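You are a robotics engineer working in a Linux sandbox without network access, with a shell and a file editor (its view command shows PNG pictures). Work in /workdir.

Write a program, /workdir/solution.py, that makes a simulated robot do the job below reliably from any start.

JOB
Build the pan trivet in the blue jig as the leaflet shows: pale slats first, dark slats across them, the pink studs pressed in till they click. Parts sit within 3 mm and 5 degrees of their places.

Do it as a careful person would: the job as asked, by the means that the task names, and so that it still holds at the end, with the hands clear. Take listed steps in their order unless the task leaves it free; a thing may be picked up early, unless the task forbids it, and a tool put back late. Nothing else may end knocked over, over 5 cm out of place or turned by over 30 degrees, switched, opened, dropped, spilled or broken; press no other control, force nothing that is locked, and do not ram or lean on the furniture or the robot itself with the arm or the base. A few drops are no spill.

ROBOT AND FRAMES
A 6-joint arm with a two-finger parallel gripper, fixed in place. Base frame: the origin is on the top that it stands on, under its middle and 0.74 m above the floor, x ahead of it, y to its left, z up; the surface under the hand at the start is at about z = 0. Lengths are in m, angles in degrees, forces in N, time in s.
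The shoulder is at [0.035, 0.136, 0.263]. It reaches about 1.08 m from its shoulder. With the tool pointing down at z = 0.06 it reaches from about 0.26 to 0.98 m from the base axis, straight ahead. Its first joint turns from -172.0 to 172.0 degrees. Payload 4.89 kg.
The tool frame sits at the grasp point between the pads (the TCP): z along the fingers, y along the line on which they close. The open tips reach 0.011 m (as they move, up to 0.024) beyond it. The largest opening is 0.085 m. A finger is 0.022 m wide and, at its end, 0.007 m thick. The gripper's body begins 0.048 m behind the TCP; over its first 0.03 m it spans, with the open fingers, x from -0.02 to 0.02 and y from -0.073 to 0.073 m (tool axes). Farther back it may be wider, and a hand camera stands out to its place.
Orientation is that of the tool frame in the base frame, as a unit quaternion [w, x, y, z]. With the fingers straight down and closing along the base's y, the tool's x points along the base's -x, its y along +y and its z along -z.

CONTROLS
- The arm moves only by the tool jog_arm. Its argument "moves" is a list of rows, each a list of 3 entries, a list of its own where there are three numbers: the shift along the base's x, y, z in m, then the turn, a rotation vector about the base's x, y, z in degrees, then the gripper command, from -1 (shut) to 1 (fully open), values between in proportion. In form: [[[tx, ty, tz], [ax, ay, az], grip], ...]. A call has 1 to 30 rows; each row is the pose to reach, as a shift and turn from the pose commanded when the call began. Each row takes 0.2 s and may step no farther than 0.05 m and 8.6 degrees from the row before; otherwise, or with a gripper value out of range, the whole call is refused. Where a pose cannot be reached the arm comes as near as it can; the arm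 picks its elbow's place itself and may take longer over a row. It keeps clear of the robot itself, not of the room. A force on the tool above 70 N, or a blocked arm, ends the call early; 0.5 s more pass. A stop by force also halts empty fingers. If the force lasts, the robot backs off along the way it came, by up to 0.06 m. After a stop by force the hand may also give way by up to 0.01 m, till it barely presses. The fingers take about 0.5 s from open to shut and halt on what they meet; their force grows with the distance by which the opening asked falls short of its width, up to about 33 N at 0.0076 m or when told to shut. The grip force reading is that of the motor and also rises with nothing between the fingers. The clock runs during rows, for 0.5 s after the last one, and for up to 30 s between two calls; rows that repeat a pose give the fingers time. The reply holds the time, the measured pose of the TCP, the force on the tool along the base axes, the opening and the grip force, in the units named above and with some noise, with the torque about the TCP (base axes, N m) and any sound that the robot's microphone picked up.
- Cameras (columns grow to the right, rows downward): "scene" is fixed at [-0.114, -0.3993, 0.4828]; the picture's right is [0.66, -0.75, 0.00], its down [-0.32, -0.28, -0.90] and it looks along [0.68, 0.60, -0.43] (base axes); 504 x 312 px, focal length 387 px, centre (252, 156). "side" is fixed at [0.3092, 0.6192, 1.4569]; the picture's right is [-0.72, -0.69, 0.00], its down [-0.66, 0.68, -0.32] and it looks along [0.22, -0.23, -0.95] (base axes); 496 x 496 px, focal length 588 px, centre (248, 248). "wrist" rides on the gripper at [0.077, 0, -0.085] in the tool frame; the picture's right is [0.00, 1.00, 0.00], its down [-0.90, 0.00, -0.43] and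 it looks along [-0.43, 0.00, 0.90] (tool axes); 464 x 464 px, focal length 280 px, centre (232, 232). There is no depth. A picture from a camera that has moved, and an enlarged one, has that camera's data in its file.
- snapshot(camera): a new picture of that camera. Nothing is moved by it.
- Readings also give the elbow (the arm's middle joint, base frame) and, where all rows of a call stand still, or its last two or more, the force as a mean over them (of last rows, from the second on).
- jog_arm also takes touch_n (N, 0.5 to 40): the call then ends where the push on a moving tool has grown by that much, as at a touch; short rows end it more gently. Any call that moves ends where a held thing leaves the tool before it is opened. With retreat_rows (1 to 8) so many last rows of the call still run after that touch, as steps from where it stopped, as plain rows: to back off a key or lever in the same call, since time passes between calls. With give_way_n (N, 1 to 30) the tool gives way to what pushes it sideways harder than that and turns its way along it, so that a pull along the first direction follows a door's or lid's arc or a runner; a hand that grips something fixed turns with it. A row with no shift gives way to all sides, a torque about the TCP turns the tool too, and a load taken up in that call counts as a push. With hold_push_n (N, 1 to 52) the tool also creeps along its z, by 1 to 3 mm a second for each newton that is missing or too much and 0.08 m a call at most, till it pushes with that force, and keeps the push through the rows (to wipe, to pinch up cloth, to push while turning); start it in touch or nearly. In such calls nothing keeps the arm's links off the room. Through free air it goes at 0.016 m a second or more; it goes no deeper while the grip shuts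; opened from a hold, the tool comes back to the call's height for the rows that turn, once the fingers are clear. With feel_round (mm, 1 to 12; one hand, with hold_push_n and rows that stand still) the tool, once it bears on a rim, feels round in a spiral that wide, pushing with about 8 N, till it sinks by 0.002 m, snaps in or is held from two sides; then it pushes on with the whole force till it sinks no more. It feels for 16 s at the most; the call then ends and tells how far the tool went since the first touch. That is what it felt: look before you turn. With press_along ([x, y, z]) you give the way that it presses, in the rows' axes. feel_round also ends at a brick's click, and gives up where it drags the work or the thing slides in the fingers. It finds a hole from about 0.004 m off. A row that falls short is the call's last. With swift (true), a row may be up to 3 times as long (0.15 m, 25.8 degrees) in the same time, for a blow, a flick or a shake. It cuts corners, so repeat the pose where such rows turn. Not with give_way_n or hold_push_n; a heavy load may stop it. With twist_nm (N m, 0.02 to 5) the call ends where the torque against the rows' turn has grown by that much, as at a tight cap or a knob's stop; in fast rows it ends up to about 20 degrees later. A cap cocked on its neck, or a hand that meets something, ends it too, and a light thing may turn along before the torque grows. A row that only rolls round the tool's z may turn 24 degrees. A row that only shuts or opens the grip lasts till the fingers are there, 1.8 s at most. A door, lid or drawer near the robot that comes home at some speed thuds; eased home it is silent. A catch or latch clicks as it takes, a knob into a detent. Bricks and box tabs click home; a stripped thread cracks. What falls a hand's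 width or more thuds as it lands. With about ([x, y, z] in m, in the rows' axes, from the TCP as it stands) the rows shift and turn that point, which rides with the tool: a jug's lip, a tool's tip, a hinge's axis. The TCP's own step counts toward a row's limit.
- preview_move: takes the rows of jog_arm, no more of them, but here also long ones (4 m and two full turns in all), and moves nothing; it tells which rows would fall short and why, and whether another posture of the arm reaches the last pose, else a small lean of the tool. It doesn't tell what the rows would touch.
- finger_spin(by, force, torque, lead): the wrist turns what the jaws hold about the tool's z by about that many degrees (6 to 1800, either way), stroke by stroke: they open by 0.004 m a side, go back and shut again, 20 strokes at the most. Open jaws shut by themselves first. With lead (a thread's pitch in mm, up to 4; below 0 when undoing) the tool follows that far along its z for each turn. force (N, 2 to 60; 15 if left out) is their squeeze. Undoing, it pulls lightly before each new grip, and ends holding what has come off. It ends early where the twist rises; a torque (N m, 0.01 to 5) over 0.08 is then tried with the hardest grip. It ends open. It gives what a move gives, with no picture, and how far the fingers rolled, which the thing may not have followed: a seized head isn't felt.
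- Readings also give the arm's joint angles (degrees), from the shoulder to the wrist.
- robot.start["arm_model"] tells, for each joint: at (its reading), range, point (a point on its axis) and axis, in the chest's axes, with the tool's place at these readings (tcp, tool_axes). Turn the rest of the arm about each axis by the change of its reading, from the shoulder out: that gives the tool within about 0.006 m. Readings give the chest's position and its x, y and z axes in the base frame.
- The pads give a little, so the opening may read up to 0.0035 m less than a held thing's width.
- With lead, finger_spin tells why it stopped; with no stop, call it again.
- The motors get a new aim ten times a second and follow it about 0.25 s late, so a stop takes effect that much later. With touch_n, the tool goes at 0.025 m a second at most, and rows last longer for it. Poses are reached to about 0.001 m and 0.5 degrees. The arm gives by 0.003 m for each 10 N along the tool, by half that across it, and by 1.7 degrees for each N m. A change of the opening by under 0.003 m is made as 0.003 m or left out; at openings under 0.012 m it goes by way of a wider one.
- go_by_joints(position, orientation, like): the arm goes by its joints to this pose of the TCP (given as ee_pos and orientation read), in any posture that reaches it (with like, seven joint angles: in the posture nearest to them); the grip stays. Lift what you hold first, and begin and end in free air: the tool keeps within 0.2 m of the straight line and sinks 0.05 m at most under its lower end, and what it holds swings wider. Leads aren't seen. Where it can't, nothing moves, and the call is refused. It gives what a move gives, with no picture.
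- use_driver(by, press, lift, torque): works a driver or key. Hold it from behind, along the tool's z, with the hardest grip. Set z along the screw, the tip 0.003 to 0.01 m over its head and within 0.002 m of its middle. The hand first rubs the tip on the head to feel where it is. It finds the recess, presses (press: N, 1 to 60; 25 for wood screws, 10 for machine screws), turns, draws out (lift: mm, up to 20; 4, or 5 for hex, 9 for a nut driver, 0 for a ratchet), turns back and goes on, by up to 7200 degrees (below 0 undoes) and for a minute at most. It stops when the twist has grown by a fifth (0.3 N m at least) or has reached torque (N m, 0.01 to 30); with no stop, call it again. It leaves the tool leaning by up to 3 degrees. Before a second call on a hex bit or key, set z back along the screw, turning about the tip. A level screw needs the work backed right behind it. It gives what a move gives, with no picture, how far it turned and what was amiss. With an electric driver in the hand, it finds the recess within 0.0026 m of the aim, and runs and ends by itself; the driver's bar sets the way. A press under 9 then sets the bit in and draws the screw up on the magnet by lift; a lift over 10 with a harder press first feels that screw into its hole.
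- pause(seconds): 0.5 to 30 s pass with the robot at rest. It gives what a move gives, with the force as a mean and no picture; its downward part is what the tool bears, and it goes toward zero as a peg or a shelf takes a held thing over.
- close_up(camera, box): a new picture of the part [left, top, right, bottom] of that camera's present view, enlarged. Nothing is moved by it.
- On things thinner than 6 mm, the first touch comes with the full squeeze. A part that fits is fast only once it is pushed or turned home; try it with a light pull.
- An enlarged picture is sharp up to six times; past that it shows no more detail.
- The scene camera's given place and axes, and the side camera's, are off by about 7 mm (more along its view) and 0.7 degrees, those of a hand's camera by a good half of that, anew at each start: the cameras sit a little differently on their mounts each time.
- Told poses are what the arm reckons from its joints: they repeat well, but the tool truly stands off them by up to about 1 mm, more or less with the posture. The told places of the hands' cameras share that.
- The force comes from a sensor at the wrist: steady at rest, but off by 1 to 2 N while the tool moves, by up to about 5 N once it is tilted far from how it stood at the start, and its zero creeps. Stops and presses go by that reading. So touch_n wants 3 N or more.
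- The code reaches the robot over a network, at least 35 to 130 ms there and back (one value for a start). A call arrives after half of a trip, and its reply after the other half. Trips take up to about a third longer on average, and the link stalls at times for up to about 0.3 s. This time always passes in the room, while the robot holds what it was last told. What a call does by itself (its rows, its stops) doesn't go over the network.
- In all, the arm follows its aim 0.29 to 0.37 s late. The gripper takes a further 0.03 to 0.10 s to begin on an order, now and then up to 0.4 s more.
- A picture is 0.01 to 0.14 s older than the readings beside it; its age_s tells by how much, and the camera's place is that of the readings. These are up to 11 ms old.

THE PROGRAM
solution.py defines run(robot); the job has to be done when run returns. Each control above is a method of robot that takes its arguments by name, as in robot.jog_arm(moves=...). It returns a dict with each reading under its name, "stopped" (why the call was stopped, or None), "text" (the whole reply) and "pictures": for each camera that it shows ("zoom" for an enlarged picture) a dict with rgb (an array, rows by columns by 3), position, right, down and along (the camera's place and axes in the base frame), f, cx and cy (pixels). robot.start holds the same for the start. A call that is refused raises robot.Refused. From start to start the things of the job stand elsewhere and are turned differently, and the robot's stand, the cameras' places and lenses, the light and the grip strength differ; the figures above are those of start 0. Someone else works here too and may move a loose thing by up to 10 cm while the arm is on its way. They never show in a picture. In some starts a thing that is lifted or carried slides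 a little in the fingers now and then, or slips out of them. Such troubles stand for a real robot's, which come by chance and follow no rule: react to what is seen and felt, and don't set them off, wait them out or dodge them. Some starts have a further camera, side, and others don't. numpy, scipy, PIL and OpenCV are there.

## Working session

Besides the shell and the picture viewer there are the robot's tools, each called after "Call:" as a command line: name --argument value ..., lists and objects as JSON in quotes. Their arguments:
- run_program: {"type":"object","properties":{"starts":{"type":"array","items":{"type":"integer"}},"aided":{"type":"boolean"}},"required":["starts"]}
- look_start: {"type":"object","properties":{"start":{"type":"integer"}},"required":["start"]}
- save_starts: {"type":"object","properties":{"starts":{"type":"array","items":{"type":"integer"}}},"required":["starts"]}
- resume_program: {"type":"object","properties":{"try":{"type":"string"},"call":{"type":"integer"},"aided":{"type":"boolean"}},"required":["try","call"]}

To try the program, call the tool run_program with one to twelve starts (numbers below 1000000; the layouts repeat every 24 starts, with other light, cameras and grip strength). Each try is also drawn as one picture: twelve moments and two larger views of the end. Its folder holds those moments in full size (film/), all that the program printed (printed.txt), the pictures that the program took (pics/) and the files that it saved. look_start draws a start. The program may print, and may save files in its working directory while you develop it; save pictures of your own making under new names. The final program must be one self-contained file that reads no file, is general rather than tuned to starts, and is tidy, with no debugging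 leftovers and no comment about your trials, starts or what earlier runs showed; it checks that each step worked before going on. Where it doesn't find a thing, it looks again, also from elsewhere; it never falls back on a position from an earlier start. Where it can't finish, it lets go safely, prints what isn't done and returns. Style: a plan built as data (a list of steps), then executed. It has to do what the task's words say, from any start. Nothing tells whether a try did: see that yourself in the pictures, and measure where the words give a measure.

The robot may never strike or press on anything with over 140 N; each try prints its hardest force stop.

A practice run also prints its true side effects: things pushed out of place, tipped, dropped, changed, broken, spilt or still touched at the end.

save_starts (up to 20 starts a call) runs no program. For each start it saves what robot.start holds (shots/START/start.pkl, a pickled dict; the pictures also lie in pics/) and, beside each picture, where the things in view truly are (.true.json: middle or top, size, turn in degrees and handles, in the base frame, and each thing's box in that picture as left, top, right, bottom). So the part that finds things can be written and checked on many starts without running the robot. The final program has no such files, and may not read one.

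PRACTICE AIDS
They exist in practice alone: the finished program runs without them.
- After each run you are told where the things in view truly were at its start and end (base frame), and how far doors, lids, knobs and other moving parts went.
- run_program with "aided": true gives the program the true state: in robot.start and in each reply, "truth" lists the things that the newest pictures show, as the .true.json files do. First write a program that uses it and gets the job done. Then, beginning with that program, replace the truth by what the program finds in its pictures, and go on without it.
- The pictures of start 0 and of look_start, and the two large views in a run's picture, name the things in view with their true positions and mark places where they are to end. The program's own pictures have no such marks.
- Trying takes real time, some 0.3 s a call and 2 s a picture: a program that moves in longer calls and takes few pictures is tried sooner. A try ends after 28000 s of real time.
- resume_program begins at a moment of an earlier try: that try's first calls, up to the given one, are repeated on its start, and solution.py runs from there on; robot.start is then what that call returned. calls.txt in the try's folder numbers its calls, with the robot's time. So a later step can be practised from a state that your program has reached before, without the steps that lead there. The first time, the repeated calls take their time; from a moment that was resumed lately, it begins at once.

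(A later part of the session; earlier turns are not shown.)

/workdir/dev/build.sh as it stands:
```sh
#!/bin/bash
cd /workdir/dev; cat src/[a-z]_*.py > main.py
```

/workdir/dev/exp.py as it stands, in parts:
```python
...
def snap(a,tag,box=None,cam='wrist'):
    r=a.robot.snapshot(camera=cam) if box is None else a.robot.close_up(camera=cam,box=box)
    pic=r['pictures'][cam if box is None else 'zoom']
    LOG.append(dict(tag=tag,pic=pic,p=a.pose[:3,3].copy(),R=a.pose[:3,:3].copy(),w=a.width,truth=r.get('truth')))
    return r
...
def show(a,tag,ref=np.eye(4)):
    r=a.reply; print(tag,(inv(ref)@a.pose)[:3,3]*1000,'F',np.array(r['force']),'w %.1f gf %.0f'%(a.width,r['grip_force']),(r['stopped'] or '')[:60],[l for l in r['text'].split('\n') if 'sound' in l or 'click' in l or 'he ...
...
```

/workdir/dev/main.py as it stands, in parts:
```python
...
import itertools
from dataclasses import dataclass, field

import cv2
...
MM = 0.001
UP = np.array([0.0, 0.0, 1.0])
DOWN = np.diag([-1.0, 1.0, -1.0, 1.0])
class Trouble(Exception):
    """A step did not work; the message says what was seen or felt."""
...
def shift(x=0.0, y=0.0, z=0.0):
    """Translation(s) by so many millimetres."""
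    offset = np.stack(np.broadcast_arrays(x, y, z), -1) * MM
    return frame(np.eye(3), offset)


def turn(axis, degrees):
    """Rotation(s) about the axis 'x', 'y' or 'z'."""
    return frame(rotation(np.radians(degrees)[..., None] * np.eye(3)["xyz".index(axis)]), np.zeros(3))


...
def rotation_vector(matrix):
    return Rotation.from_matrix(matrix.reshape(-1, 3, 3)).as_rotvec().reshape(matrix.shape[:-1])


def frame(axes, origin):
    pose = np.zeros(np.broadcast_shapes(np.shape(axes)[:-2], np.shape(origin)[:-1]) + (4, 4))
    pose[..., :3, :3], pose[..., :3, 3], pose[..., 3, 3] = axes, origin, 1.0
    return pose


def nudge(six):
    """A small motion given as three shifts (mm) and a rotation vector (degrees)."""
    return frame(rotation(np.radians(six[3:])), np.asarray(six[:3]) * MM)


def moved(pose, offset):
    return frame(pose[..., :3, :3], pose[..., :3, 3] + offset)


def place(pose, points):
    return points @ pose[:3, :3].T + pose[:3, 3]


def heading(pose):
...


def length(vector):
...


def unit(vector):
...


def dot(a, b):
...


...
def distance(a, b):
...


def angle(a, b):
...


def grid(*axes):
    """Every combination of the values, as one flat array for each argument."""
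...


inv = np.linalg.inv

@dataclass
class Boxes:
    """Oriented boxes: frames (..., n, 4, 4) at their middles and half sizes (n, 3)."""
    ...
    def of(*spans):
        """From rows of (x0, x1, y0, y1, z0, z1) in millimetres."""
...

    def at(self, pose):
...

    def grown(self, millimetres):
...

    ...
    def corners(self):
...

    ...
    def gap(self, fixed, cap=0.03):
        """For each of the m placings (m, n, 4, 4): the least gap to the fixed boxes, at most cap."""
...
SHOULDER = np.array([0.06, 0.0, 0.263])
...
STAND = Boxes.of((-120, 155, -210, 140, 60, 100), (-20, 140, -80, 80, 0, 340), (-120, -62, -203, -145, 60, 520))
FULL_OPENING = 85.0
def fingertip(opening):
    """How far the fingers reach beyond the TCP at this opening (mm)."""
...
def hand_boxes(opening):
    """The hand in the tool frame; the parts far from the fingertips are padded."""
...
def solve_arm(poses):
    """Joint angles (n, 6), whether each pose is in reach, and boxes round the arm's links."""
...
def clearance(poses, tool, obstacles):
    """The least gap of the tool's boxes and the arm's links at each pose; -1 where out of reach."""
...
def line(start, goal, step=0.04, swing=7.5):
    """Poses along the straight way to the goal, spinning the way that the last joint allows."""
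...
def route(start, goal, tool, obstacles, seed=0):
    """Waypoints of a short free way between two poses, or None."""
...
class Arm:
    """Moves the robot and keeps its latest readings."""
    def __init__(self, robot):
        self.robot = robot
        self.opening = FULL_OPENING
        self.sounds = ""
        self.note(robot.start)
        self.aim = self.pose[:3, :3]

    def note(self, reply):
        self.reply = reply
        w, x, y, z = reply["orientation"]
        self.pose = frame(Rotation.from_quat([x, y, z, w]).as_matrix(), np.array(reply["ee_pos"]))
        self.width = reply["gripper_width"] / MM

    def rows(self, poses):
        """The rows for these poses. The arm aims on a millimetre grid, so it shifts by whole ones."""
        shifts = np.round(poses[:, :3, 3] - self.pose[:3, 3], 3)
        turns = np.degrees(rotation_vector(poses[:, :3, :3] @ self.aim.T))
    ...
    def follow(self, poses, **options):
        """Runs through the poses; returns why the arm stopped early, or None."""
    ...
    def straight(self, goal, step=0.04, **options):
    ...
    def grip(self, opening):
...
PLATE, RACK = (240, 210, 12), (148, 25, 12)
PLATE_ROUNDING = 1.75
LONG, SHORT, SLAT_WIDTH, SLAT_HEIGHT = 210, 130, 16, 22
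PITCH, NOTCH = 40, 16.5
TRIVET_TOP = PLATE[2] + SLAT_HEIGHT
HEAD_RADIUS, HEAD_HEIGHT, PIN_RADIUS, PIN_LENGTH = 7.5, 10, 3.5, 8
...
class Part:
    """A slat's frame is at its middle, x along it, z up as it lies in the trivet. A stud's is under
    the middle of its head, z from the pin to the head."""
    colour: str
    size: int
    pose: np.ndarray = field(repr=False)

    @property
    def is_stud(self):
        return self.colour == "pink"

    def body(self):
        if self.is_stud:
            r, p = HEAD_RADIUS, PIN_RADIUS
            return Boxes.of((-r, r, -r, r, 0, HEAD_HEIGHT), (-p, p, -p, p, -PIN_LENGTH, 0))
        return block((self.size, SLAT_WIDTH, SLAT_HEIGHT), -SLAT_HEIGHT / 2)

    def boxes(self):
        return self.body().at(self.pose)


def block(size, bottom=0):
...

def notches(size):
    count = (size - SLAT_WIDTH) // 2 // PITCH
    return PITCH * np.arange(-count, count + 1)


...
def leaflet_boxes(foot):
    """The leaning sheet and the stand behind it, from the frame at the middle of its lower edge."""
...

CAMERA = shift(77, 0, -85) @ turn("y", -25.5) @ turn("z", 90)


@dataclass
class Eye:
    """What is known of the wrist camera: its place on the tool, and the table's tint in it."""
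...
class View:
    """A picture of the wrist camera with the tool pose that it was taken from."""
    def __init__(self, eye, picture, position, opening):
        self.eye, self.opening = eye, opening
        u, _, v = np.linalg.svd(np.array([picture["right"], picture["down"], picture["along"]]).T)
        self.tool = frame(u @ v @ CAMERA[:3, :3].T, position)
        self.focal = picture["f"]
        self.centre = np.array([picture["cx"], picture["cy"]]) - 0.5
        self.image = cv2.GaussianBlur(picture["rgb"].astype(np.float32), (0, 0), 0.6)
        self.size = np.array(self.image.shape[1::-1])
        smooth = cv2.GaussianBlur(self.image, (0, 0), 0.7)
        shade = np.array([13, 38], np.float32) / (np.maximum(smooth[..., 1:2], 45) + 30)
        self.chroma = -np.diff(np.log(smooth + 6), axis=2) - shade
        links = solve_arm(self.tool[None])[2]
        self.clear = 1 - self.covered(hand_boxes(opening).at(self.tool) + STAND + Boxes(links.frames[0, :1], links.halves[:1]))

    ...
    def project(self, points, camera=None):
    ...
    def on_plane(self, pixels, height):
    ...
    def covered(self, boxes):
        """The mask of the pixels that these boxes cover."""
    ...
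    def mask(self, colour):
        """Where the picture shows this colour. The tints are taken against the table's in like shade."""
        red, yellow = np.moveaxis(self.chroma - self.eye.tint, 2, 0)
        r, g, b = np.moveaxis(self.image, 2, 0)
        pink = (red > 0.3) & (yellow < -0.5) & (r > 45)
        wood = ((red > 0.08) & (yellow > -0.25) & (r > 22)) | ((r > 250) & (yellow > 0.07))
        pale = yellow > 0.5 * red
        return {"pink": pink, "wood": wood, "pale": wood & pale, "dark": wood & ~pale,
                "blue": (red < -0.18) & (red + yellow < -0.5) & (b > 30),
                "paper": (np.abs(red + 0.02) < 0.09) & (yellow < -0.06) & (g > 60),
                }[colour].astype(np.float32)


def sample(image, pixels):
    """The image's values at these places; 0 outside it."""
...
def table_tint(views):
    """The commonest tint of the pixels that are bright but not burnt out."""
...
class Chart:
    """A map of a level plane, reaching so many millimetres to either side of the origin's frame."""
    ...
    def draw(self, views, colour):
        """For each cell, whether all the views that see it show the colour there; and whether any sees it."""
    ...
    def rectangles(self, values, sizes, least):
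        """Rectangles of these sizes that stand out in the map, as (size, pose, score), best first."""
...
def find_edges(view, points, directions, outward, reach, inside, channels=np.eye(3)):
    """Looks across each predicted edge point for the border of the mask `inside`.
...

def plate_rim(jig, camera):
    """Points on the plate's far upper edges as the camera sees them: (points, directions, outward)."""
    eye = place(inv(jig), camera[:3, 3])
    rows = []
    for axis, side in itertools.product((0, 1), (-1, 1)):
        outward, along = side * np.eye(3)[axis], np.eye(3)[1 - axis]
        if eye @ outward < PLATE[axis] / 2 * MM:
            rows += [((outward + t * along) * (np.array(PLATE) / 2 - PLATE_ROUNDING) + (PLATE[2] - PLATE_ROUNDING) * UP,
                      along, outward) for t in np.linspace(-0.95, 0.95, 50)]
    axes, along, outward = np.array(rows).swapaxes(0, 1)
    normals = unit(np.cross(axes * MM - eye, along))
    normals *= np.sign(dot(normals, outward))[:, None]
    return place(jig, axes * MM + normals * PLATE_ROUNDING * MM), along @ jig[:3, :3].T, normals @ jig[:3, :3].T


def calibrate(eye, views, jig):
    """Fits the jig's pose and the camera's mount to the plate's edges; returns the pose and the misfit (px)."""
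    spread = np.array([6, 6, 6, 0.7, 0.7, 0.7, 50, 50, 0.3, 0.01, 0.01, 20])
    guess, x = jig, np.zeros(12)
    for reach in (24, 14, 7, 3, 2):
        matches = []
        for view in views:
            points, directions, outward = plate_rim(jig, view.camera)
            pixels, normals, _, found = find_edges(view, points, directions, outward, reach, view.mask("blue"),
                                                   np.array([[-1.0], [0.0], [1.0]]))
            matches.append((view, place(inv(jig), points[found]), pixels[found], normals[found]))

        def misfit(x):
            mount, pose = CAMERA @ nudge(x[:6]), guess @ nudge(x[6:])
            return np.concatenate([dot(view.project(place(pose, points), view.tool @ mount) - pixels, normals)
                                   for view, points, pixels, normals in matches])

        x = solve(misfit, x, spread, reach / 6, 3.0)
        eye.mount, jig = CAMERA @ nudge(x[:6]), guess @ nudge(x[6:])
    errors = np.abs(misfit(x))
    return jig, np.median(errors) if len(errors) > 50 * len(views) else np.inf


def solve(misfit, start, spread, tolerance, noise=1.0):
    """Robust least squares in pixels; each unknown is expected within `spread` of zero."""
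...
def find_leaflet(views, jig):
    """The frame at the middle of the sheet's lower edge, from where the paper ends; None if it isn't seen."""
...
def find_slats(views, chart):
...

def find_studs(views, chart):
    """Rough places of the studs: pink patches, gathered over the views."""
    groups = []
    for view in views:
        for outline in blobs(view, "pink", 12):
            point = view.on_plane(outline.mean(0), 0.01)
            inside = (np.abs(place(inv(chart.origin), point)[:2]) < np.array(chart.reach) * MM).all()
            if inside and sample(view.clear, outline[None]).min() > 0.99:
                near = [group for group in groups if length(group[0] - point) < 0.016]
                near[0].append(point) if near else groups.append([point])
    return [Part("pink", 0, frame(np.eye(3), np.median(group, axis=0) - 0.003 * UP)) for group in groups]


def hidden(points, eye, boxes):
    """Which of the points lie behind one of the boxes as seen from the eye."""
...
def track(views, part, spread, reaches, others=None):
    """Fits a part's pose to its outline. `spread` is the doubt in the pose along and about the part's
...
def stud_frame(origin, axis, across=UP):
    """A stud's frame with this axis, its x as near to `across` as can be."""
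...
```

View /workdir/dev/a.png

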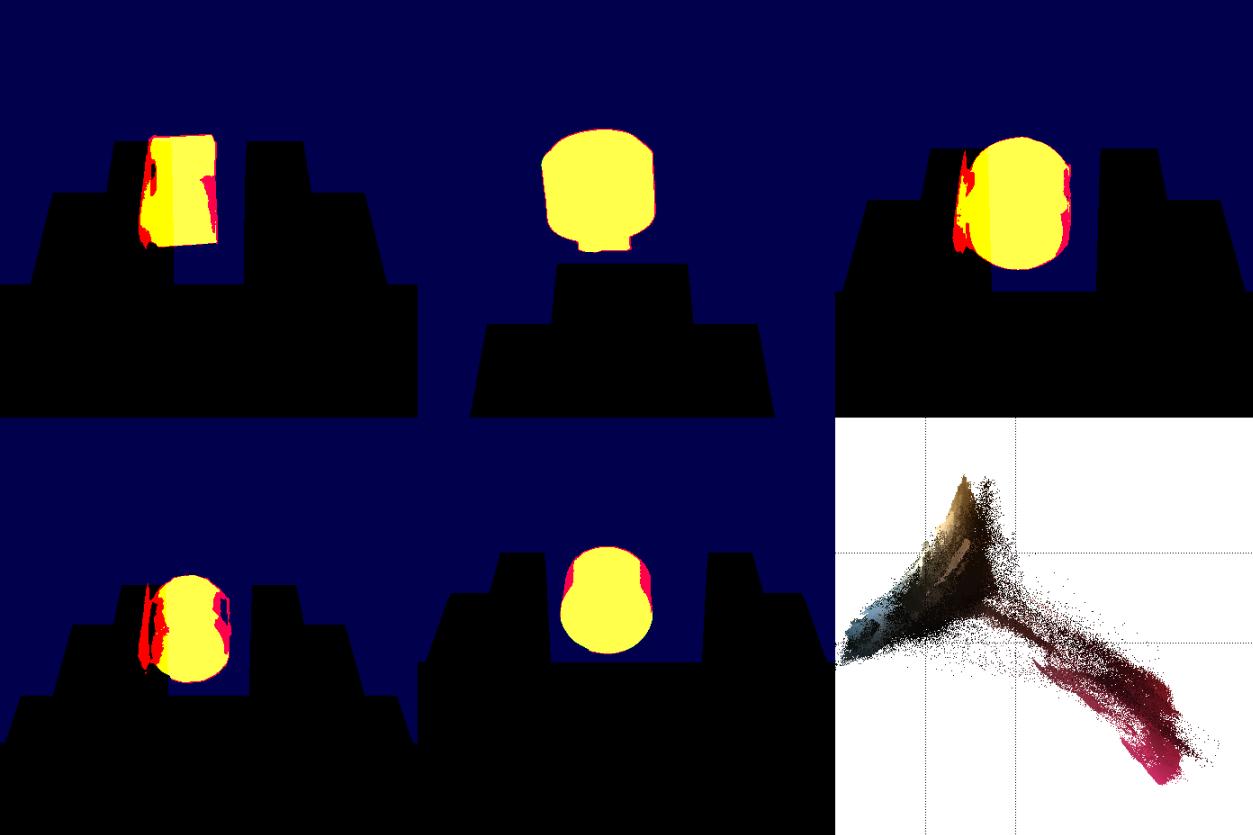

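```bash
cd /workdir; python3 - <<'E'
s=open('/workdir/dev/src/d_vision.py').read()
s=s.replace("pink = (red > 0.3) & (yellow < -0.5) & (r > 45)","pink = (red > 0.4) & (red - yellow > 0.95) & (r > 30)")
old=s[s.index("        links = solve_arm(self.tool[None])[2]"):s.index("    @property\n    def camera")]
new='''        self.screen(STAND)

    def screen(self, boxes):
        """Marks as clear the pixels that neither the robot nor these boxes cover."""
        links = solve_arm(self.tool[None])[2]
        upper_arm = Boxes(links.frames[0, :1], links.halves[:1])
        self.clear = 1 - self.covered(hand_boxes(self.opening).at(self.tool) + upper_arm + boxes)

'''
s=s.replace(old,new)
open('/workdir/dev/src/d_vision.py','w').write(s)
s=open('/workdir/dev/src/b_arm.py').read()
s=s.replace('''        self.sounds = ""
''','''        self.clicks = 0
''').replace('''        self.width = reply["gripper_width"] / MM
''','''        self.width = reply["gripper_width"] / MM
        heard = reply["text"].partition("heard:")[2].partition("\\n")[0]
        self.clicks += "snap" in heard or "click" in heard
''')
s+='''
    def rise(self, millimetres, step=0.02):
        return self.straight(moved(frame(self.aim, self.pose[:3, 3]), millimetres * MM * UP), step)
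'''
open('/workdir/dev/src/b_arm.py','w').write(s)
E
cat > dev/src/e_grasp.py <<'E'


# ---------------------------------------------------------------- choosing grasps

PAD_HALF = 11
FINGERS_BACK = DOWN @ shift(z=-fingertip(0))


@dataclass
class Pick:
    """How to take a part and where to: the tool's pose on it, and that pose in the part's frame once held."""
    tool: np.ndarray
    back: np.ndarray
    opening: float
    grasp: np.ndarray
    goal: np.ndarray


def slat_grasps(slat):
    """Tool poses in a slat's frame, with a cost for each. The camera is to see the slat's near end."""
    depths = (14, 7) if slat.colour == "pale" else (8, 6)
    spots = [s for s in (-60, -20, 20, 60) if abs(s) < slat.size / 2]
    along, pitch, depth = grid(spots, np.arange(-40, 41, 10), depths)
    height = SLAT_HEIGHT / 2 - depth + PAD_HALF * np.abs(np.sin(np.radians(pitch)))
    grasps = shift(along, 0, height) @ turn("y", pitch) @ FINGERS_BACK
    end = (inv(grasps @ CAMERA) @ shift(-slat.size / 2, 0, SLAT_HEIGHT / 2))[:, :3, 3]
    unseen = (end[:, 1] / end[:, 2] < -0.76) | (end[:, 1] / end[:, 2] > 0)
    return grasps, np.abs(along) / 25 + np.abs(pitch) / 8 + 3 * (depth < depths[0]) + 8 * unseen


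def stud_grasps():
    """Tool poses in a stud's frame that hold it across its head and leave its pin free to enter a hole.

    A lying stud is taken with the tool leaning one way, and set in with it leaning the other way."""
    lean, flip = grid((30, 37, 45, 52, 60), (0, 180))
    a = np.radians(lean)
    leaning = shift(PAD_HALF * np.cos(a) + 1.2 - HEAD_RADIUS, 0, PAD_HALF * np.sin(a) - 3.5) @ turn("y", lean)
    grasps = np.concatenate([leaning @ turn("z", flip), shift(z=[2.0])]) @ FINGERS_BACK
    return grasps, np.r_[1 + np.abs(lean - 45) / 15, 0]


def carrying_grasps(stud):
    """Tool poses in a stud's frame that hold it anyhow, to move it to a place with more room."""
    spin, lean, slide, depth = grid(np.arange(0, 360, 22.5), (-45, -30, -15, 0, 15, 30, 45), (-6, 0, 6), (2, 5))
    middle = place(stud.pose, np.array([0, 0, 3 * MM]))
    level = frame(turn("z", heading(stud.pose[:, [1, 2, 0, 3]]))[:3, :3], middle)
    tools = level @ turn("z", spin) @ turn("y", lean) @ shift(slide, 0, -depth) @ FINGERS_BACK
    awry = np.abs(np.sin(np.radians(2 * spin))) * 4 + np.abs(np.sin(np.radians(spin)))
    return inv(stud.pose) @ tools, awry + np.abs(lean) / 15 + np.abs(slide) / 6 + (depth < 5)


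def stances(part):
    """Poses from which a part may be taken alike, with a cost for each.

    A slat that is gripped with the tool rolled sideways rights itself between the pads."""
    if part.is_stud:
        spin = np.arange(0, 360, 15.0) if abs(part.pose[2, 2]) > 0.9 else np.zeros(1)
        return part.pose @ turn("z", spin), 0 * spin
    spin, roll = grid((0, 180), (0, -8, 8, -15, 15, -22, 22))
    return part.pose @ turn("z", spin) @ shift(z=6) @ turn("x", roll) @ shift(z=-6), np.abs(roll) / 4


def crowding(gaps):
    """The cost of passing so near to things."""
    return np.where(gaps < 0.6 * MM, np.inf, 1.5 * np.maximum(4 - gaps / MM, 0))


def effort(a, b):
    """The cost of the joints' way between poses."""
    return np.abs(solve_arm(a.reshape(-1, 4, 4))[0].reshape(a.shape[:-2] + (6,))
                  - solve_arm(b.reshape(-1, 4, 4))[0].reshape(b.shape[:-2] + (6,))).max(-1) / 150
E
cat > dev/src/f_job.py <<'E'


# ---------------------------------------------------------------- the job

TABLE = Boxes.of((-2000, 2000, -2000, 2000, -100, 0))
WALLS = Boxes.of((-1000, 1000, 420, 600, 0, 1500), (-1000, -820, -500, 500, 0, 1500), (820, 1000, -500, 500, 0, 1500))
LOW_AIR = Boxes.of((-2000, 2000, -2000, 2000, -100, SLAT_HEIGHT))
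WORK_AREA = (680, 360)
SURVEY = [(x, -20, 450) for x in (-420, -210, 0, 210, 420)]
WIDER_SURVEY = [(x, y, 330) for x, y in ((-560, 60), (-330, -200), (0, -240), (330, -200), (560, -60), (420, 170),
                                          (0, 60), (-380, 170))]
CALIBRATION = ((0, -30, 130, 90, 0), (70, -60, 70, 45, 0), (0, 0, 130, 0, 0), (-40, -30, 100, 0, -25),
               (0, -30, 80, 270, 0), (0, 0, 130, 180, 0), (-70, -60, 70, 135, 0), (0, -40, 110, 90, 25))
ON_TABLE, IN_HAND, ANYHOW = (9, 9, 0.3, 0.5, 0.3, 6), (9, 0.5, 5, 0.7, 5, 0.5), (9, 9, 9, 6, 6, 6)


@dataclass(frozen=True)
class Seat:
    """A part's place in the trivet, in the jig's frame."""
    colour: str
    size: int
    x: int
    y: int

    def pose(self, jig):
        if self.colour == "pink":
            return jig @ shift(self.x, self.y, TRIVET_TOP)
        return jig @ shift(self.x, self.y, TRIVET_TOP - SLAT_HEIGHT / 2) @ turn("z", 90.0 * (self.colour == "dark"))

    def __str__(self):
        name = "stud" if self.colour == "pink" else f"{'long' if self.size == LONG else 'short'} {self.colour} slat"
        return f"{name} at ({self.x}, {self.y})"


class Job:
    """What is known of the table, and the things that the robot can do there."""

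    def __init__(self, robot):
        self.robot, self.arm, self.eye = robot, Arm(robot), Eye()
        self.jig = None
        self.room, self.tall = TABLE, STAND
        self.loose, self.built = [], {}
        self.held = self.grasp = None
        self.views = []
        self.failed = []

    # ---- moving

    def obstacles(self, without=None):
        parts = [part for part in self.loose + list(self.built.values()) if part is not without]
        return sum((part.boxes() for part in parts), self.room)

    def travel(self, goal):
        """Takes the hand, with what it holds, to a pose by a free way."""
        arm = self.arm
        tool = hand_boxes(arm.width if self.held else max(arm.width, arm.opening))
        if self.held:
            tool = tool + self.held.body().at(inv(self.grasp))
        way = route(arm.pose, goal, tool, self.obstacles() + LOW_AIR, len(self.failed))
        if way is None:
            self.failed.append(goal)
            raise Trouble("there is no free way for the arm")
        legs = [line(a, b, 0.03 if self.held else 0.04) for a, b in zip([arm.pose, *way], way)]
        stopped = arm.follow(np.concatenate(legs))
        self.check_hold()
        if not stopped and distance(arm.pose, goal) > 2 * MM:
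            stopped = arm.straight(goal)
        if stopped or distance(arm.pose, goal) > 4 * MM or angle(arm.pose, goal) > 2.5:
            self.failed.append(goal)
            raise Trouble(stopped or "the arm fell short")

    def check_hold(self):
        if self.held and self.arm.width < 5:
            self.held.pose = self.arm.pose @ inv(self.grasp)
            self.held = None
            raise Trouble("the part slipped out of the fingers")

    def shunned(self, poses):
        """A cost for tool poses like those that went wrong before."""
        return sum(4.0 * ((distance(poses, bad) < 0.07) & (angle(poses, bad) < 12)) for bad in self.failed)

    # ---- looking

    def picture(self, point=None, width=None):
        """A new view from where the hand is; with a point, an enlargement so many millimetres wide round it."""
        if point is None:
            shot = self.robot.snapshot(camera="wrist")["pictures"]["wrist"]
        else:
            lens = self.robot.start["pictures"]["wrist"]
            x, y, z = place(inv(self.arm.pose @ self.eye.mount), point)
            half = int(np.clip(width * MM / 2 * lens["f"] / z, 40, 200))
            middle = np.array([x, y]) / z * lens["f"] + [lens["cx"], lens["cy"]]
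            u, v = np.clip(middle, half, np.array(lens["rgb"].shape[1::-1]) - half).astype(int).tolist()
            shot = self.robot.close_up(camera="wrist", box=[u - half, v - half, u + half, v + half])["pictures"]["zoom"]
        view = View(self.eye, shot, self.arm.pose[:3, 3], self.arm.width)
        view.screen(self.tall)
        return view

    def go_and_see(self, point, range_, facing=None):
        """Brings the camera as squarely over a point as it can, so many millimetres from it.

        With `facing`, the picture's upright lies along that heading or against it."""
        spins = np.arange(0, 360, 15.0) if facing is None else facing + np.array([-15, 0, 15, 165, 180, 195])
        spin, roll, pitch, nearer = grid(spins, (-25, -12, 0, 12, 25), np.arange(-50, 31, 10), (1, 0.8))
        axes = turn("z", spin) @ turn("x", roll) @ turn("y", pitch) @ DOWN
        rays = axes[:, :3, :3] @ unit(np.array([-0.18, 0.0, 1.0]))
        eyes = point - rays * (range_ * nearer * MM)[:, None]
        poses = moved(axes, eyes - axes[:, :3, :3] @ CAMERA[:3, 3])
        gaps = clearance(poses, hand_boxes(self.arm.opening), self.obstacles() + LOW_AIR)
        cost = 25 * (1 + rays[:, 2]) + 5 * (1 - nearer) + effort(self.arm.pose, poses) + self.shunned(poses)
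        if facing is not None:
            cost += 2 * np.abs(np.sin(np.radians(spin - facing)))
        around = point + np.array([[1, 0, 0], [-1, 0, 0], [0, 1, 0], [0, -1, 0]]) * 0.012
        for i in sorted(np.nonzero(gaps > 0.018)[0], key=cost.__getitem__):
            if not hidden(around, eyes[i], self.tall).any():
                self.travel(poses[i])
                return True
        return False

    def find_jig(self):
        """Looks round from above till the blue plate shows."""
        arm, chart = self.arm, Chart(np.eye(4), (1000, 1000), 5, PLATE[2])
        views = [View(self.eye, self.robot.start["pictures"]["wrist"], self.robot.start["ee_pos"], FULL_OPENING)]
        bearing = np.degrees(np.arctan2(views[0].tool[1, 3], views[0].tool[0, 3]))
        arm.rise(max(380 - arm.pose[2, 3] / MM, 0), 0.04)
        for swing in (0, 25, -25, 50, -50):
            arm.straight(turn("z", bearing + swing) @ shift(500, 0, 420) @ turn("y", 15.0) @ DOWN)
            views.append(self.picture())
            self.eye.tint = table_tint(views)
            for _, pose, _ in chart.rectangles(chart.draw(views, "blue")[0], [PLATE], 0.6)[:1]:
                self.jig = pose if pose[:2, 1] @ (pose[:2, 3] - SHOULDER[:2]) > 0 else pose @ turn("z", 180.0)
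                self.room = TABLE + (WALLS + Boxes.of((-400, 400, 170, 420, 0, 280))).at(self.jig)
                return
        raise Trouble("the jig is not in sight")

    def overview(self, spots):
        """Pictures from high over these spots (x, y, range) of the jig's frame."""
        self.arm.opening = FULL_OPENING
        ends = [length(place(self.jig, np.array(spot) * MM) - self.arm.pose[:3, 3]) for spot in (spots[0], spots[-1])]
        views = []
        for x, y, range_ in spots if ends[0] < ends[1] else spots[::-1]:
            if self.go_and_see(place(self.jig, np.array([x, y, 0]) * MM), range_, heading(self.jig)):
                views.append(self.picture())
        if not views:
            raise Trouble("the table cannot be seen from above")
        return views

    def map_room(self):
        """Finds what stands fixed on the table, and measures the camera's mount on the jig."""
        views = self.overview(SURVEY)
        self.eye.tint = table_tint(views)
        chart = Chart(self.jig, (300, 300), 3, PLATE[2])
        for _, pose, _ in chart.rectangles(chart.draw(views, "blue")[0], [PLATE], 0.6)[:1]:
            self.jig = pose if pose[:2, 1] @ self.jig[:2, 1] > 0 else pose @ turn("z", 180.0)
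        foot = find_leaflet(views, self.jig)
        if foot is None:
            views += self.overview(WIDER_SURVEY)
            foot = find_leaflet(views, self.jig)
        leaflet = Boxes.of((-350, 350, 200, 420, 0, 280)).at(self.jig) if foot is None else leaflet_boxes(foot)
        self.tall = STAND + leaflet.grown(3)
        self.room = TABLE + WALLS.at(self.jig) + leaflet.grown(8) + block(PLATE[:2] + (18,)).at(self.jig)
        close = [min(views, key=lambda view: length((view.camera - self.jig)[:2, 3]))]
        for x, y, z, spin, lean in CALIBRATION:
            poses = self.jig @ shift(x, y, z) @ turn("z", spin + np.array([0.0, 15, -15])) @ turn("y", lean) @ DOWN
            for pose in poses[clearance(poses, hand_boxes(FULL_OPENING), self.room + LOW_AIR) > 0.018][:1]:
                self.travel(pose)
                close.append(self.picture())
        jig, misfit = calibrate(self.eye, close, self.jig)
        if misfit > 0.6 or len(close) < 6:
            raise Trouble("the jig's edges do not fit the pictures")
        self.jig = jig
        for view in views:
            view.screen(self.tall)
        chart = Chart(jig, WORK_AREA, 3, RACK[2])
        blue = chart.rectangles(chart.draw(views, "blue")[0], [PLATE, RACK], 0.65)
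        racks = [block(RACK).at(fit_rack(views, pose)) for size, pose, _ in blue if size == RACK]
        self.room = sum(racks, TABLE + WALLS.at(jig) + leaflet.grown(8) + jig_boxes().at(jig))
        self.views = views

    def list_parts(self, views):
        """Lists the loose parts that these views show."""
        chart = Chart(self.jig, WORK_AREA, 2, SLAT_HEIGHT / 2)
        for view in views:
            view.screen(self.tall)
        seated = [part.pose for part in self.built.values() if part.is_stud]
        studs = [stud for stud in find_studs(views, chart, seated)]
        for view in views:
            view.screen(sum((part.boxes().grown(2) for part in self.built.values()), self.tall))
        slats = find_slats(views, chart)
        for slat in slats:
            slat.pose, slat.fit = track(views, slat, ON_TABLE, (4, 2, 2))
        self.loose = slats + studs

    def survey(self, seats):
        """Makes sure that a loose part is known for each seat that is still empty, looking further if not."""
        views, self.views = self.views or self.overview(SURVEY), []
        wanted = Counter((seat.colour, seat.size) for seat in seats if seat not in self.built)
        self.list_parts(views)
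        if wanted - Counter((part.colour, part.size) for part in self.loose):
            self.list_parts(views + self.overview(WIDER_SURVEY))

    def examine_stud(self, stud):
        """Finds how a stud lies, from close above."""
        if not self.go_and_see(stud.pose[:3, 3], 190):
            raise Trouble("the stud cannot be looked at")
        view = self.picture(stud.pose[:3, 3], 75)
        a = np.radians(np.arange(0, 360, 10))
        pose, share = fit_stud(view, stud.pose[:3, 3], np.r_[np.c_[np.cos(a), np.sin(a), 0 * a], [UP, -UP]])
        if share < 0.5:
            raise Trouble("the stud is not where it was")
        stud.pose, stud.spread = resting(pose)
        stud.pose, stud.fit = track([view], stud, stud.spread, (8, 4, 3))
        return view

    # ---- taking and putting

    def choose(self, part, grasps, costs, goals, goal_costs=0.0, above=0.0):
        """The best way to take a part and bring it to one of the goals, or None.

        The hand needs room at the goal from `above` millimetres over it."""
        starts, start_costs = stances(part) if len(grasps) < 200 else (part.pose[None], np.zeros(1))
        tools = (starts[:, None] @ grasps).reshape(-1, 4, 4)
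        backs = -0.045 * tools[:, :3, 2] if part.is_stud else 0.055 * np.repeat(starts[:, :3, 2], len(grasps), axis=0)
        around, others = self.obstacles(), self.obstacles(without=part)
        openings, taking = (30, 23), []
        for opening in openings:
            hand = hand_boxes(opening)
            gaps = np.minimum(clearance(tools, hand, others), clearance(tools, hand, part.boxes()) + 2 * MM)
            good = np.nonzero(gaps > 0)[0]
            for share in (0.3, 1.0):
                gaps[good] = np.minimum(gaps[good], clearance(moved(tools[good], share * backs[good]), hand, around) + MM)
            taking.append(crowding(gaps) + (openings[0] - opening) / 5)
        cost = np.min(taking, axis=0) + (start_costs[:, None] + costs).ravel()
        cost += effort(self.arm.pose, tools) + self.shunned(tools)
        best, least = None, np.inf
        for i in np.argsort(cost)[:60]:
            if cost[i] < least:
                grasp = grasps[i % len(grasps)]
                putting = self.cost_at(goals @ grasp, others, above) + goal_costs + effort(tools[i], goals @ grasp)
                if cost[i] + putting.min() < least:
                    least = cost[i] + putting.min()
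                    best = Pick(tools[i], backs[i], openings[np.argmin([t[i] for t in taking])], grasp, goals[putting.argmin()])
        return best

    def cost_at(self, tools, obstacles, above):
        """The cost of letting go with the tool at these poses."""
        hand = hand_boxes(25)
        gaps = np.minimum(*[clearance(moved(tools, h * MM * UP), hand, obstacles) for h in (above, 45)])
        return crowding(gaps) + self.shunned(tools)

    def take(self, part, plan, seen=()):
        """Grips a part as `plan()` says, after a last look from the way in; returns the goal chosen."""
        arm = self.arm
        pick = plan()
        for _ in range(3):
            if pick is None:
                raise Trouble("there is no room to take the part")
            arm.opening = pick.opening
            self.travel(moved(pick.tool, pick.back))
            view = self.picture(part.pose[:3, 3], 60) if part.is_stud else self.picture()
            pose, share = track([view], part, part.spread, (14, 7, 3, 2), self.obstacles(without=part))
            if share < 0.55:
                raise Trouble("the part is not where it was")
            if part.is_stud:
                pose, share = track([view, *seen], part, part.spread, (14, 7, 3, 2))
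                if share < 0.6:
                    raise Trouble("the stud has moved")
            part.pose = pose
            pick = plan()
            if pick and distance(arm.pose, moved(pick.tool, pick.back)) < 0.015 and angle(arm.pose, pick.tool) < 12:
                break
        else:
            raise Trouble("the part does not stay where it is seen")
        arm.opening = pick.opening
        stopped = arm.straight(moved(pick.tool, 0.7 * pick.back))
        stopped = stopped or arm.straight(pick.tool, 0.004, touch_n=5)
        if distance(arm.pose, pick.tool) > 2.5 * MM:
            self.failed.append(pick.tool)
            arm.straight(moved(pick.tool, pick.back), 0.02)
            raise Trouble("the fingers met something on the way in")
        grasp = pick.grasp @ inv(pick.tool) @ arm.pose
        arm.grip(0)
        if not 6 < arm.width < 25:
            self.failed.append(pick.tool)
            arm.grip(pick.opening)
            arm.straight(moved(pick.tool, pick.back), 0.02)
            raise Trouble("the fingers did not close on the part")
        self.loose.remove(part)
        self.held, self.grasp = part, grasp
        arm.straight(moved(pick.tool, pick.back), 0.015)
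        self.check_hold()
        return pick.goal

    def look_in_hand(self):
        """Measures how the held part sits between the fingers."""
        part = self.held
        part.pose = self.arm.pose @ inv(self.grasp)
        if part.is_stud:
            view = self.picture(part.pose[:3, 3], 45)
            part.pose = view.tool @ inv(self.grasp)
            pose, share = track([view], part, (2, 0.3, 2, 2, 3, 0.01), (40, 20, 8, 4, 3))
        else:
            view = self.picture()
            part.pose = view.tool @ inv(self.grasp)
            pose, share = track([view], part, IN_HAND, (30, 15, 6, 3, 2))
        if share < 0.5:
            self.check_hold()
            raise Trouble("the part in the hand does not look as it should")
        self.grasp = inv(pose) @ view.tool

    def let_go(self, opening=25):
        """Opens the fingers where the held part is and lifts them clear; returns the part."""
        part, self.held = self.held, None
        part.pose = self.arm.pose @ inv(self.grasp)
        self.arm.grip(max(opening, self.arm.width + 7))
        self.arm.rise(45)
        return part

    def free_spots(self, part):
        """Poses in which a part may be laid on a bare piece of the table, with a cost for each."""
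        x, y, spin = grid(np.arange(-400, 401, 40), np.arange(-220, 61, 40), np.arange(0, 360, 30))
        lying = shift(z=HEAD_RADIUS) @ turn("y", -90.0) if part.is_stud else shift(z=SLAT_HEIGHT / 2)
        spots = self.jig @ shift(x, y) @ turn("z", spin) @ lying
        things = self.obstacles(without=part) + STAND.grown(90)
        gaps = part.body().at(spots).gap(Boxes(things.frames[1:], things.halves[1:]), cap=0.06)
        cost = 8 * distance(spots, part.pose) + 6 * distance(spots, self.jig) - 60 * gaps
        good = np.nonzero(gaps > 0.025)[0]
        return spots[good], cost[good]

    def put_down(self, goal):
        """Lays the held part on the table."""
        arm, tool = self.arm, goal @ self.grasp
        self.travel(moved(tool, 0.04 * UP))
        arm.straight(moved(tool, 0.012 * UP), 0.02)
        arm.straight(moved(tool, -1.5 * MM * UP), 0.0015, touch_n=3)
        self.check_hold()
        self.loose.append(self.let_go(30))

    def set_aside(self, part, goals, above, seen=()):
        """Moves a part to a bare spot from which it can be brought to one of the goals."""
        spots, costs = self.free_spots(part)
        grasps, grasp_costs = stud_grasps() if part.is_stud else slat_grasps(part)
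        handy = []
        for i in np.argsort(costs)[:150]:
            tools = spots[i] @ grasps[grasp_costs < 2.1]
            if (clearance(tools, hand_boxes(30), self.obstacles(without=part)) > MM).sum() >= 3:
                handy.append(i)
        if not handy:
            raise Trouble("there is no bare spot on the table")
        carrying = (lambda: carrying_grasps(part)) if part.is_stud else (lambda: (grasps, grasp_costs))
        handy = handy[:40]
        self.put_down(self.take(part, lambda: self.choose(part, *carrying(), spots[handy], costs[handy], 2), seen))

    def fetch(self, seat, goals, above):
        """Takes the handiest loose part for a seat; returns the one of the goals that it is to go to."""
        parts = [part for part in self.loose if (part.colour, part.size) == (seat.colour, seat.size)]
        if not parts:
            raise Trouble("no such part is in sight")
        parts.sort(key=lambda part: distance(part.pose, self.jig) + part.doubt)
        grasps = stud_grasps() if seat.colour == "pink" else slat_grasps(parts[0])
        part = parts[0]
        for _ in range(3):
            seen = [self.examine_stud(part)] if part.is_stud else []
            if self.choose(part, *grasps, goals, above=above):
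                return self.take(part, lambda: self.choose(part, *grasps, goals, above=above), seen)
            self.set_aside(part, goals, above, seen)
        raise Trouble("the part cannot be taken in the way that it has to go in")

    def touch_top(self, top, force):
        """Comes down on a level top with the shut fingertips; returns how far above it they stop (mm)."""
        arm = self.arm
        tool = top @ FINGERS_BACK
        arm.straight(moved(tool, 0.012 * UP), 0.02)
        arm.straight(moved(tool, -0.008 * UP), 0.001, touch_n=force)
        return (arm.pose[2, 3] - tool[2, 3]) / MM

    def stand_over(self, top):
        """Brings the shut fingers, pointing down, over a level top; returns its frame as they are turned."""
        self.arm.opening = 0
        tops = top @ turn("z", np.arange(0, 360, 90.0))
        tools = moved(tops @ FINGERS_BACK, 0.03 * UP)
        cost = effort(self.arm.pose, tools) + self.cost_at(tools, self.obstacles(), 0)
        self.travel(tools[cost.argmin()])
        return tops[cost.argmin()]

    def lay_slat(self, seat):
        """Puts a slat into its seat, and feels that it lies at the trivet's height."""
        arm, home = self.arm, seat.pose(self.jig)
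        dark = seat.colour == "dark"
        goal = self.fetch(seat, home @ turn("z", np.array([0.0, 180.0])), 11 if dark else 0)
        self.travel(moved(goal @ self.grasp, 0.032 * UP))
        for x, y in ((0, 0), (1.2, 0), (-1.2, 0), (0, 1.2), (0, -1.2), (2.4, 0), (-2.4, 0)):
            self.look_in_hand()
            tool = goal @ shift(x, y) @ self.grasp
            arm.follow(np.concatenate([line(arm.pose, moved(tool, 0.028 * UP)), moved(tool, 0.015 * UP)[None]]))
            self.check_hold()
            arm.straight(moved(tool, -2 * MM * UP), 0.0015, touch_n=10)
            self.check_hold()
            if (arm.pose[2, 3] - tool[2, 3]) / MM < (8.7 if dark else 3):
                break
            arm.straight(moved(tool, 0.028 * UP), 0.015)
        else:
            raise Trouble("the slat does not go into its seat")
        slat = self.let_go()
        slat.pose = home
        self.built[seat] = slat
        top = self.stand_over(home @ shift(0 if dark else PITCH / 2, 0, SLAT_HEIGHT / 2))
        height = self.touch_top(top, 15)
        arm.rise(45)
        if abs(height) > 2:
            self.loose.append(self.built.pop(seat))
            raise Trouble(f"the slat's top is {height:.1f} mm off the trivet's height")

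    def hole(self, seat):
        """A stud's seat, on the dark slat as it was seen to lie."""
        carrier = Seat("dark", LONG, seat.x, 0)
        return self.built[carrier].pose @ inv(carrier.pose(self.jig)) @ seat.pose(self.jig)

    def set_stud(self, seat):
        """Stands a stud in its hole."""
        arm, hole = self.arm, self.hole(seat)
        goal = self.fetch(seat, hole @ turn("z", np.arange(0, 360, 15.0)), 7)
        self.travel(moved(goal @ self.grasp, 0.03 * UP))
        arm.straight(moved(goal @ self.grasp, 0.014 * UP), 0.01)
        for x, y in ((0, 0), (1.6, 0), (-1.6, 0), (0, 1.6), (0, -1.6), (3.2, 0), (-3.2, 0)):
            self.look_in_hand()
            fingers = max(-hand_boxes(arm.width).at(self.grasp).corners()[:4, :, 2].min() / MM, 0) + 0.5
            if fingers > PIN_LENGTH - 2:
                raise Trouble("the stud has slid too far between the fingers")
            tool = goal @ shift(x, y) @ self.grasp
            arm.straight(moved(tool, 0.012 * UP), 0.01)
            stopped = arm.straight(moved(tool, fingers * MM * UP), 0.001, touch_n=4)
            self.check_hold()
            if not stopped or (arm.pose[2, 3] - tool[2, 3]) / MM < PIN_LENGTH - 2.2:
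                break
            arm.straight(moved(tool, 0.014 * UP), 0.01)
        else:
            raise Trouble("the stud's pin does not find the hole")
        stud = self.let_go(23)
        stud.pose = hole
        self.built[seat] = stud

    def fit_stud(self, seat):
        """Sets a stud into its hole and presses it till it clicks."""
        arm, hole = self.arm, self.hole(seat)
        clicks = arm.clicks
        if seat not in self.built:
            self.set_stud(seat)
        stud = self.built[seat]
        top = self.stand_over(hole @ shift(z=HEAD_HEIGHT))
        stud.pose = moved(hole, MM * UP)
        pose, share = track([self.picture(hole[:3, 3], 50)], stud, (2, 2, 2, 5, 5, 0.01), (24, 12, 6, 3))
        if share < 0.6 or length((pose - hole)[:2, 3]) > 2.5 * MM or pose[2, 2] < 0.94:
            del self.built[seat]
            raise Trouble("the stud does not stand in its hole")
        self.touch_top(top, 4)
        rest, pushed = arm.reply["force"][2], 0
        while arm.clicks == clicks and arm.reply["force"][2] - rest < 52 and pushed < 27:
            arm.rise(-3, 0.0015)
            pushed += 3
        arm.rise(45 + pushed)
        stud.pose = hole
        if arm.clicks == clicks:
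            raise Trouble("no click was heard")

    def inspect(self):
        """Looks at the trivet from above and makes sure that each part lies in its place."""
        self.arm.opening = FULL_OPENING
        views = []
        for facing in (0, 90):
            if self.go_and_see(self.jig[:3, 3], 290, heading(self.jig) + facing):
                views.append(self.picture())
        for seat, part in list(self.built.items()):
            part.pose = home = seat.pose(self.jig)
            others = sum((other.boxes().grown(0.5) for other in self.built.values()
                          if other is not part and other.colour != "pale"), self.tall)
            spread = (2, 2, 0.3, 0.5, 0.5, 0.01) if part.is_stud else (2, 2, 0.3, 0.3, 0.3, 1)
            pose, share = track(views, part, spread, (4, 2, 2), others)
            if share > 0.4 and distance(pose, home) < 2.5 * MM and angle(pose, home) < 3:
                part.pose = pose
            else:
                del self.built[seat]
                raise Trouble(f"the {seat} is not in its place")

    def recover(self):
        """Empties the hand safely and lifts it clear of the table."""
        arm = self.arm
        if arm.pose[2, 3] < 0.1:
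            arm.rise(30)
        if self.held and arm.width < 5:
            self.held = None
        if self.held:
            spots, costs = self.free_spots(self.held)
            self.held.pose = arm.pose @ inv(self.grasp)
            costs = costs + self.cost_at(spots @ self.grasp, self.obstacles(), 2) + effort(arm.pose, spots @ self.grasp)
            self.put_down(spots[costs.argmin()])
E
cat > dev/src/g_plan.py <<'E'


# ---------------------------------------------------------------- the plan

SLATS = ([Seat("pale", LONG, 0, y) for y in (0, 40, -40)] + [Seat("pale", SHORT, 0, y) for y in (80, -80)]
         + [Seat("dark", LONG, x, 0) for x in (0, 40, -40)] + [Seat("dark", SHORT, x, 0) for x in (80, -80)])
STUDS = [Seat("pink", 0, x, y) for y in (60, -60) for x in (0, 40, -40)]


@dataclass(frozen=True)
class Step:
    name: str
    action: Callable
    arguments: tuple = ()


PLAN = [Step("find the jig", Job.find_jig),
        Step("map the table", Job.map_room),
        Step("find the parts", Job.survey, (SLATS + STUDS,)),
        *[Step(f"lay the {seat}", Job.lay_slat, (seat,)) for seat in SLATS],
        Step("check the slats", Job.inspect),
        *[Step(f"press in the {seat}", Job.fit_stud, (seat,)) for seat in STUDS],
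        Step("check the trivet", Job.inspect)]
TRIES = 5


def run(robot):
    job = Job(robot)
    for number, step in enumerate(PLAN):
        for _ in range(TRIES):
            try:
                step.action(job, *step.arguments)
                break
            except Trouble as trouble:
                print(f"{step.name}: {trouble}")
                job.recover()
                if number > 2:
                    job.survey(SLATS + STUDS)
        else:
            print("not done: " + "; ".join(step.name for step in PLAN[number:]))
            return
    print("the trivet is built")
E
python3 - <<'E'
s=open('/workdir/dev/src/a_geom.py').read()
s=s.replace("from dataclasses import dataclass, field\n","from collections import Counter\nfrom dataclasses import dataclass, field\nfrom typing import Callable\n")
open('/workdir/dev/src/a_geom.py','w').write(s)
s=open('/workdir/dev/src/c_parts.py').read()
s=s.replace('''    pose: np.ndarray = field(repr=False)
''','''    pose: np.ndarray
    spread: tuple = (9, 9, 0.3, 0.5, 0.3, 6)
    fit: float = 1.0
    doubt: float = 0.0
''')
s=s.replace('''def notches(size):''','''def jig_boxes():
    """The plate, and over it the room that its lugs take."""
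    return block(PLATE) + Boxes.of((-116, 116, -98, 98, 0, PLATE[2] + 6))


def notches(size):''')
open('/workdir/dev/src/c_parts.py','w').write(s)
s=open('/workdir/dev/src/d_vision.py').read()
s=s.replace('''def find_studs(views, chart):
    """Rough places of the studs: pink patches, gathered over the views."""''','''def find_studs(views, chart, seated):
    """Rough places of the studs that are not seated: pink patches, gathered over the views."""''')
s=s.replace('''            if inside and sample(view.clear, outline[None]).min() > 0.99:''','''            known = any(length(view.on_plane(outline.mean(0), pose[2, 3] + 0.005) - pose[:3, 3]) < 0.01 for pose in seated)
            if inside and not known and sample(view.clear, outline[None]).min() > 0.99:''')
s+='''

def resting(pose):
    """A stud's pose set level or upright on what it seems to rest on, and the doubt that is left in it."""
    axis, origin = pose[:3, 2].copy(), pose[:3, 3].copy()
    if abs(axis[2]) < 0.25:
        axis, height, spread = unit(axis * [1, 1, 0]), HEAD_RADIUS, (0.2, 5, 5, 10, 0.5, 0.01)
    elif abs(axis[2]) > 0.94:
        axis, height, spread = np.sign(axis[2]) * UP, HEAD_HEIGHT * (axis[2] < 0), (5, 5, 0.2, 1, 1, 0.01)
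    else:
        return stud_frame(origin, axis), (3, 3, 3, 8, 8, 0.01)
    supports = np.array([0, PLATE[2], SLAT_HEIGHT, TRIVET_TOP]) + height
    origin[2] = supports[np.abs(supports - origin[2] / MM).argmin()] * MM
    return stud_frame(origin, axis), spread


def fit_rack(views, pose):
    """Refines a rack's pose on its far upper edges."""
    for reach in (4, 2):
        matches = []
        for view in views:
            points, directions, outward = plate_rim(pose, view.camera, RACK)
            pixels, normals, _, found = find_edges(view, points, directions, outward, reach, view.mask("blue"), BLUENESS)
            matches.append((view, place(inv(pose), points[found]), pixels[found], normals[found]))

        def misfit(x):
            return np.concatenate([dot(view.project(place(pose @ nudge(x), points)) - pixels, normals)
                                   for view, points, pixels, normals in matches])

        pose = pose @ nudge(solve(misfit, np.zeros(6), np.array([5, 5, 0.01, 0.01, 0.01, 5]), reach / 3))
    return pose
'''
s=s.replace("def plate_rim(jig, camera):","def plate_rim(jig, camera, size=PLATE):").replace("PLATE[axis] / 2","size[axis] / 2").replace("np.array(PLATE) / 2 - PLATE_ROUNDING) + (PLATE[2] - PLATE_ROUNDING)","np.array(size) / 2 - PLATE_ROUNDING) + (size[2] - PLATE_ROUNDING)")
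s=s.replace('''view.mask("blue"),
                                                   np.array([[-1.0], [0.0], [1.0]]))''','''view.mask("blue"), BLUENESS)''').replace("@dataclass\nclass Eye:","BLUENESS = np.array([[-1.0], [0.0], [1.0]])\n\n\n@dataclass\nclass Eye:").replace('turn("z", 90)\n\n\nBLUENESS','turn("z", 90)\nBLUENESS')
open('/workdir/dev/src/d_vision.py','w').write(s)
E
cat > dev/hooks.py <<'E'
# development hooks: logs pictures, fits and calls
import pickle,time,sys,traceback
import main as M
from main import *
np.set_printoptions(precision=1,suppress=True,linewidth=200)
LOG=[]; OUT=None; T0=time.time()
def say(*a): print(*a,file=OUT,flush=True)
def six(T): return np.r_[T[:3,3]*1000,np.degrees(rotation_vector(T[:3,:3]))]
def who(n=2): 
    f=sys._getframe(n); o=[]
    while f and len(o)<3:
        if f.f_code.co_filename.endswith('main.py') and f.f_code.co_name not in('follow','straight','<lambda>'): o.append(f.f_code.co_name)
        f=f.f_back
    return '<'.join(o)
JOB=[None]
def install():
    global OUT; OUT=open('trace.txt','w')
    J=M.Job; init=J.__init__
    def i2(s,r): init(s,r); JOB[0]=s
    J.__init__=i2
    vi=M.View.__init__
    def v2(s,eye,pic,p,w):
        vi(s,eye,pic,p,w); s.idx=len(LOG); LOG.append(dict(tag=who(),pic=pic,p=np.array(p),w=w,fits=[])); say('  pic',s.idx,LOG[-1]['tag'])
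    M.View.__init__=v2
    tr=M.track
    def t2(views,part,spread,reaches,others=None):
        P,q=tr(views,part,spread,reaches,others); w=who()
        for v in views: LOG[v.idx]['fits'].append((part.colour,part.size,part.pose.copy(),P,q,w))
        if not w.startswith('fit_stud<exam'): say('    track',w,part.colour,part.size,'d',six(inv(part.pose)@P),'q%.2f'%q,'at',(inv(JOB[0].jig)@P)[:3,3]*1000)
        return P,q
    M.track=t2
    fo=M.Arm.follow
    def f2(s,poses,**kw):
        r=fo(s,poses,**kw); w=who()
        if r or kw or w.startswith('grip') or 'heard' in s.reply['text'] or w.startswith('rise<fit_stud'):
            say('    t%.0f'%s.reply['time_s'],w,'err',(s.pose-poses[-1])[:3,3]*1000,'F',np.array(s.reply['force']),'w%.1f'%s.width,(r or '')[:70],s.reply['text'].partition('heard:')[2].partition('\n')[0])
        return r
    M.Arm.follow=f2
    ch=J.choose
    def c2(s,part,*a,**k):
        t=time.time(); p=ch(s,part,*a,**k)
        if p is None: say('    choose None',part.colour,(inv(s.jig)@part.pose)[:3,3]*1000)
        else: say('    choose',part.colour,'open',p.opening,'lean %.0f/%.0f'%(np.degrees(np.arccos(-p.tool[2,2])),np.degrees(np.arccos(np.clip(-(p.goal@p.grasp)[2,2],-1,1)))),'camup %.1f'%p.tool[2,0],'tip',place(p.grasp,np.array([0,0,.0237]))*1000,'t%.1f'%(time.time()-t))
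        return p
    J.choose=c2
    def wrap_step(st):
        def act(job,*a):
            say('STEP',st.name,'t%.0f real%.0f'%(job.arm.reply['time_s'],time.time()-T0))
            try: return st.action(job,*a)
            except M.Trouble as e: say('TROUBLE',e); raise
        return M.dataclasses_replace(st,action=act)
    import dataclasses; M.dataclasses_replace=dataclasses.replace
    M.PLAN[:]=[wrap_step(s) for s in M.PLAN]
def run(robot):
    install()
    try: M.run(robot)
    finally:
        j=JOB[0]; say('END t%.0f real%.0f'%(j.arm.reply['time_s'],time.time()-T0),'mount',six(inv(CAMERA)@j.eye.mount))
        pickle.dump(LOG,open('log.pkl','wb')); pickle.dump(dict(jig=j.jig,mount=j.eye.mount,tint=j.eye.tint,room=(j.room.frames,j.room.halves),tall=(j.tall.frames,j.tall.halves)),open('state.pkl','wb'))
E
cat > solution.py <<'E'
import sys; sys.path.insert(0,'/workdir/dev')
from hooks import run
E
dev/build.sh; python3 -c "
import sys; sys.path.insert(0,'dev'); import hooks"; python3 -m pyflakes dev/main.py 2>&1 | head
```

```text
python3.13: No module named pyflakes
```

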